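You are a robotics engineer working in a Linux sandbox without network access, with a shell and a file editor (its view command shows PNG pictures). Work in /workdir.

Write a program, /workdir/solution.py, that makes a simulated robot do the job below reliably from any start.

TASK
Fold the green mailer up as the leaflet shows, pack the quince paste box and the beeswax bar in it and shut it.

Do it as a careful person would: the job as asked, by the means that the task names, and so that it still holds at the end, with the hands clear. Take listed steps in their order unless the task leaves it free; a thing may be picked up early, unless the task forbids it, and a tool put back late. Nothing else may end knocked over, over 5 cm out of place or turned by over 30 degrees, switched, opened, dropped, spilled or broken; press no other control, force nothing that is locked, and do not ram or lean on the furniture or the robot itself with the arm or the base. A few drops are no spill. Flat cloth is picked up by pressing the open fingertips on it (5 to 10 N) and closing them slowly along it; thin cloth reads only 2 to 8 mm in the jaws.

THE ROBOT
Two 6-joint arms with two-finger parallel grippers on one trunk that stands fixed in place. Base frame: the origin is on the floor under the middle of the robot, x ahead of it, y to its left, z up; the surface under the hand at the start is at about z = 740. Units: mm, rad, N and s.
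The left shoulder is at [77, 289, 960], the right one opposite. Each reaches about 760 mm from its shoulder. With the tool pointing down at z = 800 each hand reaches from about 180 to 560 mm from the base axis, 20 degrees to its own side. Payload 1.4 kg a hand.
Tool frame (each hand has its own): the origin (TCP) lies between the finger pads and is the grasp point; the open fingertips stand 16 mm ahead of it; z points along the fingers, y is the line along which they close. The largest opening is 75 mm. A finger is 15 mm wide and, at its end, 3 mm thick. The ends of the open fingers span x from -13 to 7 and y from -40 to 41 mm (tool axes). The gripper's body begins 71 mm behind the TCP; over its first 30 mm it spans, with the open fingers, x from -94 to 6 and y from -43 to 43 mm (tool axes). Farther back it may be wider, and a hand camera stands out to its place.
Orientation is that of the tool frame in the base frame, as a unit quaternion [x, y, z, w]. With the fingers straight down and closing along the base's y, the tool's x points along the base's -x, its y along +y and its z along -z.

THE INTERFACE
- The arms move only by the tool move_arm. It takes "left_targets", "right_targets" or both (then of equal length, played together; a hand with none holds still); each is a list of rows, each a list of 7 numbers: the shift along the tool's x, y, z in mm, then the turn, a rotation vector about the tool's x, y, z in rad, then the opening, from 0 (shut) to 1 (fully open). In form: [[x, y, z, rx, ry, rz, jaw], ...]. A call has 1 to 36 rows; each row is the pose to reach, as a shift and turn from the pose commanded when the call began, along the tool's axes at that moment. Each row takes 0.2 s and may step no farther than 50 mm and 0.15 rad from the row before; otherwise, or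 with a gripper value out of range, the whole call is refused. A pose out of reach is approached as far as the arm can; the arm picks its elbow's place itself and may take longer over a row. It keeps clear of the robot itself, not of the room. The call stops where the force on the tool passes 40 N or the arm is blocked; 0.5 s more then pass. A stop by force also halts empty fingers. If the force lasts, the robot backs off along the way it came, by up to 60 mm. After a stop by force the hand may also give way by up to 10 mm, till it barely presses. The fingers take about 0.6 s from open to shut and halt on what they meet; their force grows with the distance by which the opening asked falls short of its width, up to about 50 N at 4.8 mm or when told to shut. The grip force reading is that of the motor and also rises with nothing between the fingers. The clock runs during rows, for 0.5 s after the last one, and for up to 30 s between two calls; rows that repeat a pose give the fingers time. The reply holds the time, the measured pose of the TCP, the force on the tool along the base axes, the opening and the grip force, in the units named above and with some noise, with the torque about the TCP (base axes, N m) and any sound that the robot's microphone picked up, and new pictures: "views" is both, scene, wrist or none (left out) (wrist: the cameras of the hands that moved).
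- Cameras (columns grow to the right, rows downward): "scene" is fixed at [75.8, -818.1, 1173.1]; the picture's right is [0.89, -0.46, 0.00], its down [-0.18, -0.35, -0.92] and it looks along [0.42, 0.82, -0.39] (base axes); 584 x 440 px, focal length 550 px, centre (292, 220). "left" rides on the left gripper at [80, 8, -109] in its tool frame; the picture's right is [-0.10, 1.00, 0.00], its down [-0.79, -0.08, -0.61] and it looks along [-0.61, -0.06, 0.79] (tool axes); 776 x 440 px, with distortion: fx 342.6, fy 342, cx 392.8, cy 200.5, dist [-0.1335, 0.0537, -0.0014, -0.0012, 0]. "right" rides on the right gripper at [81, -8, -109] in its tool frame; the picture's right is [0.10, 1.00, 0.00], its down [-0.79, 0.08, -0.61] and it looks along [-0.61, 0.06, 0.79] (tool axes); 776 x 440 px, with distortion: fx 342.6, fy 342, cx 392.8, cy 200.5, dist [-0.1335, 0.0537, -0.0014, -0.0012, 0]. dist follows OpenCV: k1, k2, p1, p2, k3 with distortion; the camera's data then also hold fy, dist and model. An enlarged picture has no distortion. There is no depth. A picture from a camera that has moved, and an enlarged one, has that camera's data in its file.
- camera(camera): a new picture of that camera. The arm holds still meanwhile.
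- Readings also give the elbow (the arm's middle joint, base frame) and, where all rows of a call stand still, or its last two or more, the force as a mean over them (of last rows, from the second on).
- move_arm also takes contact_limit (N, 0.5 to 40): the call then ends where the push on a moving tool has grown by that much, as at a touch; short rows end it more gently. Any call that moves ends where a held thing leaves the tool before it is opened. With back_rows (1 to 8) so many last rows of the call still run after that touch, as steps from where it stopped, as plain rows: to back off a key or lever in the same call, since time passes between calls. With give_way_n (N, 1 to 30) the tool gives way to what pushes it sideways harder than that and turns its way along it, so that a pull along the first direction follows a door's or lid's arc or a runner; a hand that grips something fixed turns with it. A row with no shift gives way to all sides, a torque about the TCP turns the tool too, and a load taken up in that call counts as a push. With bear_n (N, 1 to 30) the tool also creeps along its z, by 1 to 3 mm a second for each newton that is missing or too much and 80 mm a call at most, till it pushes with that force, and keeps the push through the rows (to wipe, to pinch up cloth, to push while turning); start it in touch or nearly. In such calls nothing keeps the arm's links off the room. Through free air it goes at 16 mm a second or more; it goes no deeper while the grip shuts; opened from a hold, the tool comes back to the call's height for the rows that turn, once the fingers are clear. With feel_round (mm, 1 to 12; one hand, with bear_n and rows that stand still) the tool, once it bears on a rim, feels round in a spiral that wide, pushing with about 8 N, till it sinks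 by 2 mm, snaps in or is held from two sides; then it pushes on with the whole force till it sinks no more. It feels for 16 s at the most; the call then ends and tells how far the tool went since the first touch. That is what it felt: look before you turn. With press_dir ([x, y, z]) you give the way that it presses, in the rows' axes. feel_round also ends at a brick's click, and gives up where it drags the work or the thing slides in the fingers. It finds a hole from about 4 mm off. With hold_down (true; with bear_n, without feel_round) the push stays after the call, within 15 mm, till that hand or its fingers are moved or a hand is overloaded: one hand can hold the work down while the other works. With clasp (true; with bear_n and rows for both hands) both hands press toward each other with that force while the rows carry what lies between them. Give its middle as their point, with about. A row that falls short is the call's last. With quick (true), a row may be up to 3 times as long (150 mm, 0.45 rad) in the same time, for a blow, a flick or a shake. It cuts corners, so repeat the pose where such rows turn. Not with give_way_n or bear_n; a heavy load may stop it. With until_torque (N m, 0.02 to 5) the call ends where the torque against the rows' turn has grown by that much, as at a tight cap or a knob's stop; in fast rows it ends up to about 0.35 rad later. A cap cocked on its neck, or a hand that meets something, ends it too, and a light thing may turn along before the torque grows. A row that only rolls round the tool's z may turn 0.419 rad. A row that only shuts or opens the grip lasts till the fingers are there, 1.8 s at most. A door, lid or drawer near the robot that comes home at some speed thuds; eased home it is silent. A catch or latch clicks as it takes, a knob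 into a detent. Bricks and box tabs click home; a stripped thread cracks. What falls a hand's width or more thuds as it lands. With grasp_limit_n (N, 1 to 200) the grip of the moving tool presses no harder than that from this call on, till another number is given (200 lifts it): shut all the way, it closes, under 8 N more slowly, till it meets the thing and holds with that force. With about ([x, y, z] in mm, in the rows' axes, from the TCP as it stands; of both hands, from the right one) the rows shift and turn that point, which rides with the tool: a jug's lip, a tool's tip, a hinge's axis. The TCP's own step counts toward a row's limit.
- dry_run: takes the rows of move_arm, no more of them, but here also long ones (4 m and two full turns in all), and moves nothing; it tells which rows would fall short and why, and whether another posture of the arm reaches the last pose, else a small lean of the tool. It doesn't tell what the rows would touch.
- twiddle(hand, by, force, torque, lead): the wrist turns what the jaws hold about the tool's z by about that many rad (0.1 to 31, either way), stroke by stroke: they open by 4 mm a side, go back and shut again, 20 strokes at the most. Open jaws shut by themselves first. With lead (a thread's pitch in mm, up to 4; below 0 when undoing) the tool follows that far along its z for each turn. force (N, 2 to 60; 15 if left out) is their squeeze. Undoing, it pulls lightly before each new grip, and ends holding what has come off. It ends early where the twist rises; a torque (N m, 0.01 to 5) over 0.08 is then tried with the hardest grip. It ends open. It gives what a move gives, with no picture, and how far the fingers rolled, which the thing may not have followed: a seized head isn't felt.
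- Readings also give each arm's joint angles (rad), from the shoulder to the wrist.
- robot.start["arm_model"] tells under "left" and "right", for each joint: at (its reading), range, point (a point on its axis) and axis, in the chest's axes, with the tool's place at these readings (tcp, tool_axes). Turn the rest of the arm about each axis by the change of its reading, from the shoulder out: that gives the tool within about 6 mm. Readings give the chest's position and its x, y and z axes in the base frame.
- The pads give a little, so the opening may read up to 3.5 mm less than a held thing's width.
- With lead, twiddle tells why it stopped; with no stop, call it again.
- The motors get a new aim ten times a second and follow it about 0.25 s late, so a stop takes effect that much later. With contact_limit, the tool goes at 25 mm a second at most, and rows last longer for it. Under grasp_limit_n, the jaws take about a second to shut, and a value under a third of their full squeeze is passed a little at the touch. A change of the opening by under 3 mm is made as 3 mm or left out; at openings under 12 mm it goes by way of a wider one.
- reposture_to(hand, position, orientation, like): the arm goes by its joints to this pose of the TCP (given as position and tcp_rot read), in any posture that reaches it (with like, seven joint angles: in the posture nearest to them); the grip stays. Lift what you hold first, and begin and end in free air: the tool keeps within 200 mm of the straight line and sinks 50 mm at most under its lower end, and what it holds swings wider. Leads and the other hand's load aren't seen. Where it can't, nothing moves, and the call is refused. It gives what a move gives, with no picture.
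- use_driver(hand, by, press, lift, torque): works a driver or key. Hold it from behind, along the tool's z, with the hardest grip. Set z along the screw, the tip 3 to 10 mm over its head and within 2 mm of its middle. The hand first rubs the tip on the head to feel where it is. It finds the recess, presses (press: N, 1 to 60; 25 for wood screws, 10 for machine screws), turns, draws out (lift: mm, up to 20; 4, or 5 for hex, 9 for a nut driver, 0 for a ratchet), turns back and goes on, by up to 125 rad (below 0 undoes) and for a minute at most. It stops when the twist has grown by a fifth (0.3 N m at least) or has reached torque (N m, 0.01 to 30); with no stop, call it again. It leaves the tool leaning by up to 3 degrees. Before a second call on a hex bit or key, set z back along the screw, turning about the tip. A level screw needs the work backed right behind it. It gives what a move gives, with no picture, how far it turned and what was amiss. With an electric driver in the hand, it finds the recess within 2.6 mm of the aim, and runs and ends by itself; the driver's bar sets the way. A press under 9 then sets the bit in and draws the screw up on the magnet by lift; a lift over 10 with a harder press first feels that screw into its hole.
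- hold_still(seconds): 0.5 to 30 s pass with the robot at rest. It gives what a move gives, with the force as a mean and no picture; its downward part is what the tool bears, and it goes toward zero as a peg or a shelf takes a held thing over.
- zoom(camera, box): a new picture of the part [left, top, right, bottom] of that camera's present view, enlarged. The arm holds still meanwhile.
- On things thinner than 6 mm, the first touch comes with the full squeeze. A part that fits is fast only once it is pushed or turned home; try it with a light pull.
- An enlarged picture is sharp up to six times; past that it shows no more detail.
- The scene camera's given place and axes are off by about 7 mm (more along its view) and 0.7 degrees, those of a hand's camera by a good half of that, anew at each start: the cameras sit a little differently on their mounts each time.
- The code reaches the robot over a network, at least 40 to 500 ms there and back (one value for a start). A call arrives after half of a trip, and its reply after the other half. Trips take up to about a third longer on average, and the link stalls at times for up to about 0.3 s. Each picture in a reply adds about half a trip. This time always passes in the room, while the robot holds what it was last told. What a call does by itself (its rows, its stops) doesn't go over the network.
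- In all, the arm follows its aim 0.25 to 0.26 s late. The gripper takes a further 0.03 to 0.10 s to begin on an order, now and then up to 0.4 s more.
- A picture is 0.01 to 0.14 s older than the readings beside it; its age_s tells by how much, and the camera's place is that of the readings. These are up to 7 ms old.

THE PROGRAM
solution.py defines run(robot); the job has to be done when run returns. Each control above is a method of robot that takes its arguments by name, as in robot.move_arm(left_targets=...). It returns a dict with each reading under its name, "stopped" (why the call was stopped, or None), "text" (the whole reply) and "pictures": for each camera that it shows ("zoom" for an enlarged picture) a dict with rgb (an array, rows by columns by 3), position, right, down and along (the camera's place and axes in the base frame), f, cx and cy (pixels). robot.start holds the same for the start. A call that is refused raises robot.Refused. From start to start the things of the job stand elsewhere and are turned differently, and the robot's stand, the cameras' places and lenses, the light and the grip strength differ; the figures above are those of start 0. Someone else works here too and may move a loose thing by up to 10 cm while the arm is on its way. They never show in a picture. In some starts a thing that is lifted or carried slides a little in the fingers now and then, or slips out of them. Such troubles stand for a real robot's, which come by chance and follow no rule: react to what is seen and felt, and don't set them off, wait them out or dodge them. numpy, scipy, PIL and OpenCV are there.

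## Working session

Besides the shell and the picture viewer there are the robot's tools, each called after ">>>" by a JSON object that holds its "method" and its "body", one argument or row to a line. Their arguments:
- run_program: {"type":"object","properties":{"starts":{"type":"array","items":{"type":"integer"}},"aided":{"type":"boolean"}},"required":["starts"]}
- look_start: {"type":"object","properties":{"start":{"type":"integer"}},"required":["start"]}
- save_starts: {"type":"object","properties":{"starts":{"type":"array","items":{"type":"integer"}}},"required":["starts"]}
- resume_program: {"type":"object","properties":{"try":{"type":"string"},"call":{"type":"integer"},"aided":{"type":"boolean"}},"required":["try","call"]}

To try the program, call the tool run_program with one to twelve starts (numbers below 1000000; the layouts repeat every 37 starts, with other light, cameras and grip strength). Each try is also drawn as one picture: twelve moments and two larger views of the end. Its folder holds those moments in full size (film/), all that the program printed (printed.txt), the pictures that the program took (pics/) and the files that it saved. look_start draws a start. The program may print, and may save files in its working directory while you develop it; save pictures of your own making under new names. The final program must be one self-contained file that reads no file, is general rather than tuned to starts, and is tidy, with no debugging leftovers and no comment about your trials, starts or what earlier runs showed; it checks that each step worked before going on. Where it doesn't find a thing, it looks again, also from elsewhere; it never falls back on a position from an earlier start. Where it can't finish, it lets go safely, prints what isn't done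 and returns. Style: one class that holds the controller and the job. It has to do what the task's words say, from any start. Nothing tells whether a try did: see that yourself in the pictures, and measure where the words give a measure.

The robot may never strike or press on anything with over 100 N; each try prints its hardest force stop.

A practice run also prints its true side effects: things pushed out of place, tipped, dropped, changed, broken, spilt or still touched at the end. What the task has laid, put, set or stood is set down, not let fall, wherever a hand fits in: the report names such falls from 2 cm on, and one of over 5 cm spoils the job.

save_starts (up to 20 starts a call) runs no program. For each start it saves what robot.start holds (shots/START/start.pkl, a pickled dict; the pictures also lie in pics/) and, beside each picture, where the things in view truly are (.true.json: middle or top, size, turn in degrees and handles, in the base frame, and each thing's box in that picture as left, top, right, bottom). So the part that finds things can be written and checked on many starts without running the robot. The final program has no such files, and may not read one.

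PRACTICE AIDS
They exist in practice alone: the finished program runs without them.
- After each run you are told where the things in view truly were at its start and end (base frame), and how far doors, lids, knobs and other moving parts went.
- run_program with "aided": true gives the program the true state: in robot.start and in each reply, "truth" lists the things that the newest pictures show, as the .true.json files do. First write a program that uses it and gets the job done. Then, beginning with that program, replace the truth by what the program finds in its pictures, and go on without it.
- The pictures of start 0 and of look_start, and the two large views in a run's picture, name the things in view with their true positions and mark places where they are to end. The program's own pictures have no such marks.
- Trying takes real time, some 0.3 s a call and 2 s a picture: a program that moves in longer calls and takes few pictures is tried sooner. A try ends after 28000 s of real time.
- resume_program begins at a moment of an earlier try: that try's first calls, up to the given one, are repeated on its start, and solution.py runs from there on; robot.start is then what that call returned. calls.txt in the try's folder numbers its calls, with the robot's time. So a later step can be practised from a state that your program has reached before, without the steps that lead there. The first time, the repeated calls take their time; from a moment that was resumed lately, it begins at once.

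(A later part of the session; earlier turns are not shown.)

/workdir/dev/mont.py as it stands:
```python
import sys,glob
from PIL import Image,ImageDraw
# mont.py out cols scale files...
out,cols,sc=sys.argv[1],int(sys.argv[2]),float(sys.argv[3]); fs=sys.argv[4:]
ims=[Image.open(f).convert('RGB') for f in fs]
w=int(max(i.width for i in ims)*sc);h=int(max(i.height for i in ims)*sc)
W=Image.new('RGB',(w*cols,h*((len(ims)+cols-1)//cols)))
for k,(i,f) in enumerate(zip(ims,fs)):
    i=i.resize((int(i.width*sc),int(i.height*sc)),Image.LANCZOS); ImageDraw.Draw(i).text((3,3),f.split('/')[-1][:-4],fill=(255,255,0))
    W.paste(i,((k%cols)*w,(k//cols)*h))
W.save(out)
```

```bash
cd /workdir; ls; wc -l job.py dev/watch.py solution.py; cat solution.py; sed -n 1,420p job.py
```

```text
dev
job.py
pics
runs
shots
solution.py
start0
 1369 job.py
  114 dev/watch.py
    4 solution.py
 1487 total
import sys
sys.path.insert(0,'/workdir/dev')
from watch import *
def run(robot): go(robot)
"""Folds a one-piece card mailer with two arms, packs two goods in it and shuts it.

Lengths are in mm and angles in degrees. The mailer's frame lies under the middle of its base, with u along the
front wall and v toward the lid; s is the sign of u at one of its sides. A pose is (position, rotation, opening)."""
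import cv2
import numpy as np
from scipy import ndimage
from scipy.spatial.transform import Rotation

HANDS = ("left", "right")
SIDE = {"left": 1, "right": -1}
X, Y, Z = np.eye(3)
TABLE = 740.0
CARD = 3.0
OPEN = 75.0
STIFFNESS = 4.0  # N/mm, of an arm along z
SAG = np.array([0, 2.0, 2.6, 8.6, 8.6, 0]) / 1000  # of each joint, per mm of lever
FLAW_SPREAD = np.array([1, 1.5, 2, 2.5, 2.5, 2.5, 0.6, 0.6, 4, 4, 4])
MOUNT_SPREAD = np.array([3.5, 3.5, 3.5, 0.35, 0.35, 0.35])

# The gripper's shape in the tool frame.
FINGER = np.array([(5.8, 14.9, -28.8), (5.8, 6.7, -6.8), (5.8, 2.9, 16.2), (4.3, 0, 17.2), (-7.5, 0, 14.2),
                   (-17.7, 0, 2.2), (-37, 0, -27.8), (-47.7, 0, -42.8)])
FINGER_ROOT = np.array([(7, 0, -62), (7, 31, -62), (-70, 0, -62), (-70, 31, -62)])
BODY = np.array([(x, y, z) for x, wide, z in ((-94, 50, -62), (-3, 50, -62), (-94, 50, -100), (-30, 50, -100),
                                              (-74, 30, -230), (-14, 30, -230)) for y in (wide, -wide)], float)

# Each good's length, width, height and range of hue.
GOODS = {"quince paste box": (85.0, 48.0, 19.0, (13, 26)), "beeswax bar": (78.0, 42.0, 18.0, (33, 54))}

# One half of the flat mailer's outline, and one of the four slots in its base.
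HALF = [(0, -124), (95, -124), (125, -119.5), (149.5, -106), (149.5, -60), (164, -60), (164, -56), (232, -53.5),
        (232, 53.5), (164, 56), (164, 60), (149.5, 60), (149.5, 106), (125, 119.5), (87, 125), (109, 134),
        (128.5, 150.5), (142, 174.5), (142, 212.5), (87, 231.5), (87, 238.5), (82.5, 238.5), (82.5, 279),
        (77, 291.5), (64.5, 297), (0, 297)]
OUTLINE = np.array(HALF + [(-u, v) for u, v in HALF[-2:0:-1]], float)
SLOT = [(89.2, 18.5), (89.2, 43), (93.8, 43), (93.8, 18.5)]
EARS = {1: "back ear", -1: "front ear"}


# ---------------------------------------------------------------- geometry

def unit(vector):
    return np.asarray(vector, float) / np.linalg.norm(vector)


def sin(degrees):
    return np.sin(np.radians(degrees))


def cos(degrees):
    return np.cos(np.radians(degrees))


def tan(degrees):
    return np.tan(np.radians(degrees))


def wrap(degrees):
    return (degrees + 180) % 360 - 180


def spin(axis, degrees):
    return cv2.Rodrigues(np.radians(degrees) * np.asarray(axis, float))[0]


def frame(z, x):
    z = unit(z)
    x = unit(x - z * (x @ z))
    return np.column_stack([x, np.cross(z, x), z])


def tilted(ahead, tilt):
    """A tool that points down, its tips leading along `ahead` by the tilt and its camera behind them."""
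    return frame(-Z + ahead * tan(tilt), -ahead)


def leaning(toward, lean, tilt):
    """A tool whose pads face along `toward`, its tips leading that way by `lean` and away from the robot by `tilt`."""
    across = np.cross(toward, Z)
    return spin(across, lean) @ tilted(across * np.sign(across[0]), tilt)


def tip_at(point, tool, jaw=0.0, facing=None):
    """The pose that puts the middle of the fingertips, or the tip of the pad that faces that way, on the point."""
    aside = 0 if facing is None else -np.sign(tool[:, 1] @ facing) * jaw / 2
    return np.asarray(point, float) - tool @ (0, aside, 16), tool, jaw


def along_line(corners, spacing):
    """Points along a line of corners, with the line's direction at each."""
    found = []
    for a, b in zip(corners, corners[1:]):
        count = int(np.linalg.norm(b - a) // spacing)
        found += [(a + (b - a) * (i + 0.5) / count, unit(b - a)) for i in range(count)]
    return found


# ---------------------------------------------------------------- the arms

def linkage(hand, position, rotation):
    """The arm at this tool pose: a point on each joint's axis, the axes, and how far (rad) it stays from its limits."""
    z = rotation[:, 2]
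    foot = np.array([60, 300 * SIDE[hand], 960.0])
    wrist = position - 166.7 * z - 43.8 * rotation[:, 0]
    out = unit((wrist - foot) * (1, 1, 0))
    across = np.array([-out[1], out[0], 0])
    pitch = np.arctan2(z @ out, z[2]) % (2 * np.pi)
    link = out * np.sin(pitch) + Z * np.cos(pitch)
    axis = out * np.cos(pitch) - Z * np.sin(pitch)
    yaw = np.arctan2(z @ across, link @ z)
    roll = np.arctan2(-axis @ rotation[:, 1], axis @ rotation[:, 0])
    shoulder, knuckle = foot + 20 * out, wrist - 74 * link
    r, h = (knuckle - shoulder) @ out, (knuckle - shoulder)[2]
    stretch = (r * r + h * h - 264 ** 2 - 252.2 ** 2) / (2 * 264 * 252.2)
    bend = np.arccos(np.clip(stretch, -1, 1))
    lift = np.arctan2(r, h) - np.arctan2(252.2 * np.sin(bend), 264 + 252.2 * np.cos(bend))
    elbow = shoulder + 264 * (out * np.sin(lift) + Z * np.cos(lift))
    margin = min(bend - 0.2 - max(0, stretch - 1), 1.536 - abs(pitch - lift - bend - 0.24),
                 1.536 - abs(yaw), 2.059 - abs(roll))
    points = np.array([foot, shoulder, elbow, knuckle, wrist, wrist])
    return points, np.array([Z, across, across, across, axis, z]), margin


def slack(hand, position, rotation):
    """How far the arm stays from its limits and from the trunk at this pose; below 0 where it cannot get there."""
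    camera, body = position + rotation @ (87, 0, -119), position + rotation @ (-40, 0, -82)
    trunk = min(max(camera[0] - 195, camera[2] - 885), max(body[0] - 235, body[2] - 900)) / 100
    return min(linkage(hand, position, rotation)[2], trunk)


def arm_error(hand, position, rotation, flaws):
    """The turn and the shift from the tool's pose as read to its true pose.

    The flaws are six joint offsets, two tilts of the arm's foot and that foot's shift; the joints also sag."""
    points, axes, _ = linkage(hand, position, rotation)
    sag = SAG * (np.cross(points[4] + 45 * rotation[:, 2] - points, -Z) * axes).sum(1)
    turns = np.vstack([axes, X, Y]) * np.radians(flaws[:8] + np.r_[sag, 0, 0])[:, None]
    shift = np.cross(turns, position - points[[0, 1, 2, 3, 4, 5, 0, 0]]).sum(0) + flaws[8:]
    return cv2.Rodrigues(turns.sum(0))[0], shift


# ---------------------------------------------------------------- the mailer

def mailer_net():
    """The panels as they lie flat: name -> (parent, point on the crease, way out from the crease, corners)."""
    def mirrored(*half):
        return [*half, *((-u, v) for u, v in half[::-1])]

    panels = {"base": (None, None, None, mirrored((98.2, -59), (98.2, 59))),
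              "front": ("base", (0, -59), -Y, mirrored((95, -59), (95, -124))),
              "back": ("base", (0, 59), Y, mirrored((95, 59), (95, 124))),
              "lid": ("back", (0, 124), Y, mirrored((87, 124), (87, 238.5))),
              "tuck": ("lid", (0, 238.5), Y, mirrored((82.5, 238.5), (82.5, 279), (77, 291.5), (64.5, 297)))}
    ear = [(95, 62), (149.5, 62), (149.5, 106), (125, 119.5), (95, 122)]
    for s in (1, -1):
        for name, parent, corners in (
                ("front ear", "front", [(u, -v) for u, v in ear]),
                ("back ear", "back", ear),
                ("wing", "lid", [(87, 125), (109, 134), (128.5, 150.5), (142, 174.5), (142, 212.5), (87, 231.5)]),
                ("outer", "base", [(98.2, -60), (163.3, -60), (163.3, 60), (98.2, 60)]),
                ("rim", ("outer", s), [(163.3, -56), (170.2, -56), (170.2, 56), (163.3, 56)]),
                ("inner", ("rim", s), [(170.2, -55), (232, -53.5), (232, 53.5), (170.2, 55)])):
            panels[name, s] = (parent, (s * corners[0][0], 0), s * X, [(s * u, v) for u, v in corners])
    return panels


NET = mailer_net()
CREASES = [(name, parent, np.array([*at, CARD / 2]), np.cross(way, Z))
           for name, (parent, at, way, _) in NET.items() if parent]


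def panel_borders():
    """Points along the flat panels' borders: panel numbers, points, outward normals, is a cut edge, is in a slot."""
    def on_crease(point, normal):
        return any(abs((point[:2] - at) @ way[:2]) < 0.5 and abs(normal @ way) > 0.99
                   and np.dot(corners, way[1::-1]).min() < point[:2] @ way[1::-1] < np.dot(corners, way[1::-1]).max()
                   for parent, at, way, corners in NET.values() if parent)

    loops = [(0, [(u * a, v * b) for u, v in SLOT], -1) for a in (1, -1) for b in (1, -1)]
    loops += [(number, corners, 1) for number, (*_, corners) in enumerate(NET.values())]
    found = []
    for number, corners, sense in loops:
        corners = np.array([(*corner, 0) for corner in corners + corners[:1]], float)
        for point, direction in along_line(corners, 4.5):
            normal = np.cross(direction, Z)
            normal *= sense * np.sign(normal @ (point - corners.mean(0)))
            found.append((number, point, normal, not on_crease(point, normal), sense < 0))
    return tuple(map(np.array, zip(*found)))


PANEL, BORDER, OUTWARD, CUT, IN_SLOT = panel_borders()


def folded(place, angles):
    """Rotations and offsets of all panels in the base frame, for a mailer at (x, y, yaw) with these crease angles."""
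    frames = {"base": (spin(Z, place[2]), np.array([*place[:2], TABLE]))}
    for name, parent, hinge, axis in CREASES:
        turn = spin(axis, angles.get(name, 0))
        rotation, offset = frames[parent]
        frames[name] = rotation @ turn, offset + rotation @ (hinge - turn @ hinge)
    return tuple(map(np.array, zip(*frames.values())))


def carried(frames, numbers, points):
    """Points given in the frames of these numbers, in the base frame."""
    return np.einsum("nij,nj->ni", frames[0][numbers], points) + frames[1][numbers]


def first_hit(panels, eye, points):
    """How far toward each point (1: at the point) the line of sight meets card; infinite where it meets none."""
    nearest = np.full(len(points), np.inf)
    for rotation, offset, (*_, corners) in zip(*panels, NET.values()):
        origin, rays = (eye - offset) @ rotation, (points - eye) @ rotation
        t = (CARD * (origin[2] > CARD / 2) - origin[2]) / rays[:, 2]
        edges = np.roll(corners, -1, 0) - corners
        off = (origin + rays * t[:, None])[:, None, :2] - corners
        sides = edges[:, 0] * off[..., 1] - edges[:, 1] * off[..., 0]
        inside = (t > 0) & ((sides >= 0).all(1) | (sides <= 0).all(1))
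        nearest[inside] = np.minimum(nearest, t)[inside]
    return nearest


# ---------------------------------------------------------------- pictures

def sight(picture):
    """A view: the picture, its camera's axes (right, down and along as columns), and what is green or wood in it."""
    axes = Rotation.from_matrix(np.column_stack([picture[k] for k in ("right", "down", "along")])).as_matrix()
    red, green, blue = cv2.split(cv2.GaussianBlur(np.ascontiguousarray(picture["rgb"]).astype("f"), (0, 0), 0.7))
    excess = green - 0.75 * red - 0.25 * blue
    return dict(picture, axes=axes, position=np.array(picture["position"], float), excess=excess,
                green=np.clip((excess / (green + 8) - 0.08) / 0.14, 0, 1), wood=(red > 1.15 * blue + 5) & (excess < 0))


def corrected(view, mount, flaws=None):
    """The view of a hand's camera, put where that camera truly is."""
    position, axes = view["position"], view["axes"]
    if flaws is not None:
        turn, shift = arm_error(view["hand"], *view["tool"], flaws)
        position, axes = view["tool"][0] + shift + turn @ (position - view["tool"][0]), turn @ axes
    return dict(view, position=position + axes @ mount[:3], axes=axes @ spin(mount[3:], 1))


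def project(view, points):
    """The pixels of base-frame points; NaN for points far outside the lens' field."""
    d = (points - view["position"]) @ view["axes"]
    x, y = d[..., 0] / d[..., 2], d[..., 1] / d[..., 2]
    r2 = x * x + y * y
    k1, k2, p1, p2, _ = view.get("dist", np.zeros(5))
    scale = np.where((d[..., 2] > 10) & (r2 < 6), 1 + k1 * r2 + k2 * r2 * r2, np.nan)
    x, y = x * scale + 2 * p1 * x * y + p2 * (r2 + 2 * x * x), y * scale + p1 * (r2 + 2 * y * y) + 2 * p2 * x * y
    return np.stack([view["cx"] + view["f"] * x, view["cy"] + view.get("fy", view["f"]) * y], -1)


def cast(view, pixels, height):
    """Where the pixels' lines of sight meet the level that far over the table."""
    lens = np.array([[view["f"], 0, view["cx"]], [0, view.get("fy", view["f"]), view["cy"]], [0, 0, 1]])
    rays = cv2.undistortPoints(np.float32(pixels), lens, view.get("dist")).reshape(-1, 2)
    rays = np.insert(rays, 2, 1, axis=1) @ view["axes"].T
    drop = TABLE + height - view["position"][2]
    return np.float32(view["position"][:2] + rays[:, :2] * drop / np.minimum(rays[:, 2:], -0.01))


def sample(image, pixels):
    flat = np.nan_to_num(pixels, nan=-9).reshape(-1, 2)
    return ndimage.map_coordinates(image, flat.T[::-1], float, order=1, cval=np.nan).reshape(pixels.shape[:-1])


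def fill_hull(image, pixels):
    pixels = pixels[np.isfinite(pixels[:, 0])]
    if len(pixels):
        cv2.fillConvexPoly(image, cv2.convexHull(np.int32(pixels * 8)), 1, shift=3)


def normals_at(view, points, directions):
    """The picture's normals of edges that run these ways, each to the edge's left."""
    tangent = project(view, points + directions) - project(view, points)
    return tangent[:, ::-1] * (1, -1) / np.linalg.norm(tangent, axis=1)[:, None]


def mailer_outline(view, panels):
    """The border points where green should end in this view: against the background, a slot or a brown cut edge."""
    rotation, eye = panels[0][PANEL], view["position"]
    above = ((eye - panels[1][PANEL]) * rotation[:, :, 2]).sum(1) > CARD / 2
    flat = BORDER + Z * CARD * above[:, None]
    points = carried(panels, PANEL, flat)
    out = np.einsum("nij,nj->ni", rotation, OUTWARD)
    along = np.cross(out, rotation[:, :, 2]) * np.where(above, 1, -1)[:, None]
    aside = np.cross(along, points - eye)
    aside /= np.linalg.norm(aside, axis=1)[:, None]
    clear = np.isinf(first_hit(panels, eye, points + 2 * aside)) & np.isinf(first_hit(panels, eye, points + 6 * aside))
    brown = IN_SLOT | CUT & (((eye - points) * out).sum(1) > 0.4 * np.linalg.norm(eye - points, axis=1))
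    seen = (first_hit(panels, eye, points - 2 * out) > 0.995) & ((aside * out).sum(1) > 0.1)
    normal = normals_at(view, points, along)
    keep = (clear | brown) & seen & np.isfinite(sample(view["green"], project(view, points)) + normal[:, 0])
    return PANEL[keep], flat[keep], normal[keep]


def finger_outline(view, tool):
    """Points on the open fingers' outline, where green should end when they hang over the mailer."""
    found = [found for s in (1, -1) for found in along_line((FINGER + Y * OPEN / 2)[::s] * (1, s, 1), 2.0)]
    points, directions = map(np.array, zip(*found))
    numbers = np.zeros(len(points), int)
    return numbers, points, normals_at(view, carried(tool, numbers, points), directions @ tool[0][0].T)


def match(view, pixels, normals, reach):
    """Along each normal, the offset of the nearest clear step from green to something else; NaN where there is none."""
    steps = np.arange(-reach - 4, reach + 4.1)
    line = pixels[:, None] + normals[:, None] * steps[:, None]
    green, excess = sample(view["green"], line), sample(view["excess"], line)
    drop = np.nan_to_num((green[:, :-8] + green[:, 2:-6]) / 2 - np.minimum(green[:, 5:-3], green[:, 6:-2]))
    slope = np.nan_to_num(excess[:, 3:-5] - excess[:, 5:-3])
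    steps = steps[4:-4]
    best = (drop + 0.1 * slope / (1 + slope.max(1, initial=0)[:, None]) - 0.3 * np.abs(steps) / reach).argmax(1)
    weight = np.maximum(slope, 1e-3) ** 2 * (np.abs(steps - steps[best][:, None]) < 3)
    return np.where(drop[np.arange(len(best)), best] > 0.45, (weight * steps).sum(1) / weight.sum(1), np.nan)


def fit_edges(model, outline, spread, reaches):
    """Robust Gauss-Newton on edges. `model` turns parameters, 0 give or take `spread`, into views and frames.

    Gives the parameters and, for each view, which of its outline points lie on an edge."""
    x = np.zeros(len(spread))
    for reach in reaches:
        views, frames = model(x)
        picks = [outline(view, frames) for view in views]

        def pixels(x):
            views, frames = model(x)
            return [project(view, carried(frames, *pick[:2])) for view, pick in zip(views, picks)]

        here, normals = pixels(x), np.concatenate([pick[2] for pick in picks])
        matches = [match(view, at, pick[2], reach) for view, at, pick in zip(views, here, picks)]
        slopes = np.column_stack([((np.concatenate(pixels(x + d / 100)) - np.concatenate(here)) * normals).sum(1) * 100
                                  for d in np.diag(spread)])
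        usable = np.isfinite(np.concatenate(matches) + slopes.sum(1))
        slopes, offsets = slopes[usable], np.concatenate(matches)[usable]
        step = np.zeros(len(x))
        for scale in (reach, reach / 2, reach / 4, reach / 4):
            weighted = slopes.T / (1 + ((offsets - slopes @ step) / scale) ** 2) / max(2.5, reach / 2) ** 2
            step = np.linalg.solve(weighted @ slopes + np.eye(len(x)), weighted @ offsets - x / spread)
        x = x + step * spread
    return x, [np.abs(offsets) < 2.5 for offsets in matches]


def share(found):
    """The part of an outline that lies on edges; a short outline counts for less."""
    return found.sum() / max(len(found), 70)


def coverage(views, panels):
    """How well the mailer's silhouette covers what is green in these views and leaves out the rest."""
    points, total = carried(panels, PANEL, BORDER + Z * CARD / 2), 0
    for view in views:
        shape = np.zeros(view["votes"].shape, "u1")
        for pixels in np.split((project(view, points) - 1.5) / 4, np.flatnonzero(np.diff(PANEL)) + 1):
            fill_hull(shape, pixels)
        total += view["votes"][shape > 0].sum()
    return total


def fit_mailer(views, place, angles, free, doubted, stray):
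    """Fit the place, good to about `stray`, and the free creases: by the silhouette first, then by the edges.

    A doubted crease is tried through its whole swing. Gives the share of the outline found, the place and the angles."""
    def panels(x):
        return folded(x[:3], {**angles, **dict(zip(free, x[3:]))})

    def score(x):
        return coverage(views, panels(x)) - 14 * np.minimum(np.abs(x - start) / spread, 3).sum()

    rough = start = np.r_[place, [angles.get(name, 0) for name in free]]
    spread = np.r_[stray, stray, stray / 4, [9.0] * len(free)]
    for sweep, steps in enumerate(((0.5, 1, 1.7), (0.3, 0.8, 1.5), (0.15, 0.4, 0.9), (0.1, 0.3))):
        for name, way in zip([None] * 3 + free * (sweep > 0), np.diag(spread)):
            tried = np.arange(-17, 8) if sweep == 1 and name in doubted else np.r_[0, steps, np.negative(steps)]
            rough = max(rough + tried[:, None] * way, key=score)
    x, found = fit_edges(lambda x: (views, panels(rough + x)), mailer_outline,
                         np.r_[10, 10, 4, spread[3:]], (30, 20, 12, 6, 4, 4))
    return share(np.concatenate(found)), (rough + x)[:3], dict(zip(free, (rough + x)[3:]))


def search_blank(views):
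    """The place (x, y, yaw) where the flat mailer best covers what is green and leaves out what is wood."""
    cell, half = 6.0, 48
    xs, ys = np.arange(-100, 950, cell), np.arange(-650, 650, cell)
    ground = np.stack([*np.meshgrid(xs, ys, indexing="ij"), np.full((len(xs), len(ys)), TABLE + CARD)], -1)
    green, wood = (sum(np.nan_to_num(sample(view[k].astype("f"), project(view, ground))) for view in views)
                   for k in ("green", "wood"))
    green, wood = (np.float32(votes / (green + wood + 0.3)) for votes in (green, wood))
    best = (-np.inf,)
    for yaw in range(0, 360, 4):
        turn = spin(Z, yaw)[:2, :2]
        shape = np.zeros((2 * half + 1,) * 2, "f")
        cv2.fillPoly(shape, [np.int32(np.round((OUTLINE - (0, 70)) @ turn.T / cell + half)[:, ::-1])], 1)
        ring = cv2.dilate(shape, np.ones((7, 7))) - shape
        score = cv2.matchTemplate(green - wood, shape, cv2.TM_CCORR) - cv2.matchTemplate(green, ring, cv2.TM_CCORR)
        i, j = np.unravel_index(score.argmax(), score.shape)
        best = max(best, (score[i, j], *(np.array([xs[i + half], ys[j + half]]) - turn @ (0, 70)), wrap(yaw)))
    return np.array(best[1:])


def patches(view, name):
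    """The pixels of each patch that has a good's colour."""
    low, high = GOODS[name][3]
    blurred = cv2.GaussianBlur(np.float32(view["rgb"]) / 255, (0, 0), 0.7)
    hue, rich, light = cv2.split(cv2.cvtColor(blurred, cv2.COLOR_RGB2HSV))
    own = np.uint8(ndimage.binary_opening((hue > low) & (hue < high) & (rich > 0.57) & (light > 0.1), np.ones((2, 2))))
    count, groups = cv2.connectedComponents(cv2.dilate(own, np.ones((9, 9))))
    return [pixels for group in range(1, count) if len(pixels := cv2.findNonZero(own * (groups == group))) >= 40]


def spot_good(views, name, floor=0.0):
    """The patch whose footprint is nearest a good's size: (misfit in mm, middle, yaw), or None."""
    length, width, height, _ = GOODS[name]
    found = []
    for view in views:
        for pixels in patches(view, name):
            hulls = [cv2.convexHull(cast(view, cv2.convexHull(pixels), floor + z)) for z in (0, height)]
```

```bash
cd /workdir; cat dev/watch.py; cat dev/log.sh
```

```text
import sys,os,time,pickle,traceback,numpy as np
sys.path.insert(0,'/workdir')
import job
from job import *
np.set_printoptions(precision=1,suppress=True,linewidth=170)
I=lambda x: np.round(x).astype(int).tolist()
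N={'front wall':'front','back wall':'back','lid':'lid','tuck flap':'tuck'}
for w,sg in (('left',-1),('right',1)):
    for a,b in (('front ear','front ear'),('back ear','back ear'),('lid wing','wing'),('outer wall','outer'),('wall top','rim'),('inner wall','inner')): N[w+' '+a]=(b,sg)
def nm(n): return n if isinstance(n,str) else 'LR'[n[1]>0]+{'front ear':'fe','back ear':'be','wing':'w','outer':'o','rim':'r','inner':'i'}[n[0]]
KEEP='flaws mount aim jaw pressing anchor clicks place home centre axes U V angles parked gauge'.split()
class Watch(Packer):
    gauge=(0,np.zeros(3)); count=0; scene=None; rescue=True; last={}; quiet=False
    def __init__(s,robot,resume=None):
        sys.stdout=open('log.txt','w',buffering=1); s.truth={}; s.calls=0
        class R:
            Refused=robot.Refused
            def __getattr__(_,k):
                f=getattr(robot,k)
                if not callable(f): return f
                def g(**kw):
                    s.calls+=1
                    try: r=f(**kw)
                    except robot.Refused as e: print('  !! REFUSED',str(e)[:200]); raise
                    s.absorb(r)
                    if k=='move_arm':
                        ex=[l[:150] for l in r['text'].split('\n') if l and not l.startswith(('left_','right_','time','chest','left joints allow','right joints allow','stops so far')) and 'changed by as much' not in l]
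                        if ex: print('  !!',s.calls,r['time'],ex)
                    return r
                return g
        r=R(); st=robot.start; s.absorb(st)
        if resume:
            d=pickle.load(open(f'/workdir/runs/{resume[0]}/at{resume[1]}.pkl','rb')); s.calls=resume[1]
            r.start={**r.hold_still(seconds=0.5)}
        super().__init__(r)
        if resume: s.__dict__.update(d)
        s.scene=s.scene or st.get('pictures',{}).get('scene')
    def absorb(s,r):
        for t in r.get('truth',[]) or []: s.truth[t['name'].replace('green mailer ','')]=t
    def mark(s,tag):
        print(f'==== {tag} call {s.calls} t {s.state["time"]} {time.strftime("%H:%M:%S")}')
        pickle.dump({**{k:getattr(s,k) for k in KEEP},'scene':s.scene and {k:v for k,v in s.scene.items() if k!='rgb'}},open(f'at{s.calls}.pkl','wb'))
    def mine(s,t): return np.r_[(spin(Z,s.gauge[0])@np.array(t['centre'])+s.gauge[1])[:2],t['yaw']+s.gauge[0]]
    def true_angles(s): return {N[k]:t['now'] for k,t in s.truth.items() if k in N}
    def fit_arms(s,shots):
        r=super().fit_arms(shots); print('calib',np.round(r,2).tolist(),s.mount,s.flaws,s.place)
        if s.truth:
            t=s.truth['green mailer']; d=wrap(s.place[2]-t['yaw']); s.gauge=(d,s.centre-spin(Z,d)@np.array(t['centre'])); print('gauge',s.gauge)
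        return r
    def snap(s,h):
        v=super().snap(h); v['raw']={k:x for k,x in v.items() if k not in('green','excess','wood')}; return v
    def changes(s):
        a=s.true_angles(); d={nm(k):round(v) for k,v in a.items() if abs(v-s.last.get(k,0))>=1.5}; s.last={**s.last,**{k:v for k,v in a.items() if nm(k) in d}}
        return ' '.join(f'{k}={v}' for k,v in d.items())
    def recognise(s,views,*doubted):
        before=s.place,dict(s.angles); fits=[]; f0=job.fit_mailer
        job.fit_mailer=lambda *a: fits.append(f0(*a)) or fits[-1]
        ok=super().recognise(views,*doubted); job.fit_mailer=f0; s.count+=1
        d=dict(views=[v['raw'] for v in views],flaws=s.flaws,mount=s.mount,before=before,doubted=doubted,after=(s.place,dict(s.angles)),tag=sys._getframe(2).f_code.co_name)
        line=f"  look{s.count:02d} {'+'.join(v['hand'][0] for v in views)} {[round(float(f[0]),2) for f in fits]} {I(s.place)}"
        if s.truth:
            T,A=s.mine(s.truth['green mailer']),s.true_angles(); d.update(truth=T,angles=A); e=s.place-T; e[2]=wrap(e[2])
            line+=f' err {I(e)} '+' '.join(f"{nm(k)}={s.angles.get(k,0):.0f}({A.get(k,0):.0f})" for k in fits[0][2])+' | '+s.changes()
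            if s.rescue and (np.linalg.norm(e[:2])>12 or abs(e[2])>5 or not ok):
                line+='  ** RESCUED'; s.put(T); s.angles.update({k:A.get(k,0) for k in fits[0][2]}); ok=True
        else: line+=' '+' '.join(f"{nm(k)}={s.angles.get(k,0):.0f}" for k in fits[0][2])
        print(line); pickle.dump(d,open('look%02d.pkl'%s.count,'wb'))
        return ok
    def zoom(s,tag='',size=520,P=None):
        if s.centre is None or not s.truth: return
        c=s.scene; P=s.spot(0,20,70) if P is None else P
        d=np.array(P)-c['position']; z=d@c['along']; u=c['cx']+c['f']*(d@c['right'])/z; v=c['cy']+c['f']*(d@c['down'])/z
        w=min(c['f']*size/z/2,291); h=w*440/584; u=np.clip(u,w,584-w); v=np.clip(v,h,440-h)
        s.robot.zoom(camera='scene',box=[int(u-w),int(v-h),int(u+w),int(v+h)])
        t=s.truth['green mailer']; e=s.place-s.mine(t); e[2]=wrap(e[2])
        print(f"  #{s.calls} {tag} off {I(e)} tilt {t['tilt']}",s.changes())
    def show(s,tag,h,facing=None):
        if s.centre is None: return
        a=s.local(s.tip(h,facing,True)); m=s.local(s.tip(h,facing))
        print(' ',tag,h[0],I(m),'lag',I(a-m),'F',I(np.array(s.state[h+'_contact_force'])@s.axes),'open',s.opening(h))
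    def trace(s,hand,path,holder=None,facing=None,*a,**k):
        for p in path:
            super().trace(hand,[p],holder,facing,*a,**k)
            drift=(s.tip(holder)-s.anchor[holder])*(1,1,0) if holder else 0
            m=s.local(s.tip(hand,facing)); F=lambda h:I(np.array(s.state[h+'_contact_force'])@s.axes)
            print('    at',I(m),'err',I(m-s.local(p[0]+drift)),'lag',I(s.local(s.tip(hand,facing,True))-m),'F',F(hand),*(('holder',I(s.local(s.tip(holder))),F(holder)) if holder else ()))
        if s.ZOOM_TRACE & {sys._getframe(1).f_code.co_name}: s.zoom('traced')
    ZOOM_TRACE={'push_front','fold_back','get_under_back','crease_rim','roll_side','fold_wing','crease_tuck','tuck_in'}
    def move(s,ways,*a,**k):
        r=super().move(ways,*a,**k); who=sys._getframe(1).f_code.co_name
        if who in('stay','shift'): who=sys._getframe(2).f_code.co_name
        for h,w in ways.items():
            if 'bear_n' in k and who!='lean_on' and who!='land' or len(w[-1])>2 and w[-1][2]==0 and 0.9<s.opening(h)<60 and who not in('travel','trace'): s.show(who,h)
        return r
    def lean_on(s,h,*a):
        super().lean_on(h,*a); s.show('lean',h)
    def take(s,name,*a):
        r=super().take(name,*a); print('  took',name,r[0],r[1],'truth',s.mine(s.truth[name]) if name in s.truth else '',s.opening(r[0])); return r
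    def contains(s,name,views):
        r=super().contains(name,views); t=s.truth.get(name)
        print('  contains',r,*((s.local(np.r_[s.mine(t)[:2],t['centre'][2]]),t['tilt'],t['yaw']) if t else ())); return r
def _wrap(name,zoom):
    def f(s,*a,**k):
        s.mark(name+' '+' '.join(str(x) for x in a if isinstance(x,(int,str))))
        r=getattr(Packer,name)(s,*a,**k)
        if zoom: s.zoom(name)
        return r
    setattr(Watch,name,f)
for n in 'prepare park lay_out drag fold_front fold_back face_robot swing_home fold_ears steady fold_ear stand_up fold_sides fold_side crease_rim roll_side pack_goods pack fold_wings crease_tuck shut draw_in'.split(): _wrap(n,False)
for n in 'raise_side fold_wing tuck_in'.split(): _wrap(n,True)
def go(robot,resume=None,first=None,last=None):
    j=Watch(robot,resume); steps=j.steps(); names=[getattr(f,'__name__') for _,f in Packer.steps(Packer.__new__(Packer))]
    j.work(steps[names.index(first) if first else 0:names.index(last)+1 if last else None]); j.zoom('end')
    return j
#!/bin/bash
# prints log of the newest run(s) and makes a montage of its zooms
cd /workdir; n=$(ls runs | sort -V | tail -1 | cut -d_ -f1); date +%H:%M
for d in runs/${n}_*; do echo == $d; sed -E "${SED:-}" $d/log.txt | cut -c1-${W:-260}; grep -A8 Traceback $d/printed.txt | tail -8; done
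python3 dev/mont.py pics/m.png ${1:-4} ${2:-0.7} $(for d in runs/${n}_*; do ls $d/pics/${3:-*zoom.png} | tail -${4:-12}; done)
```

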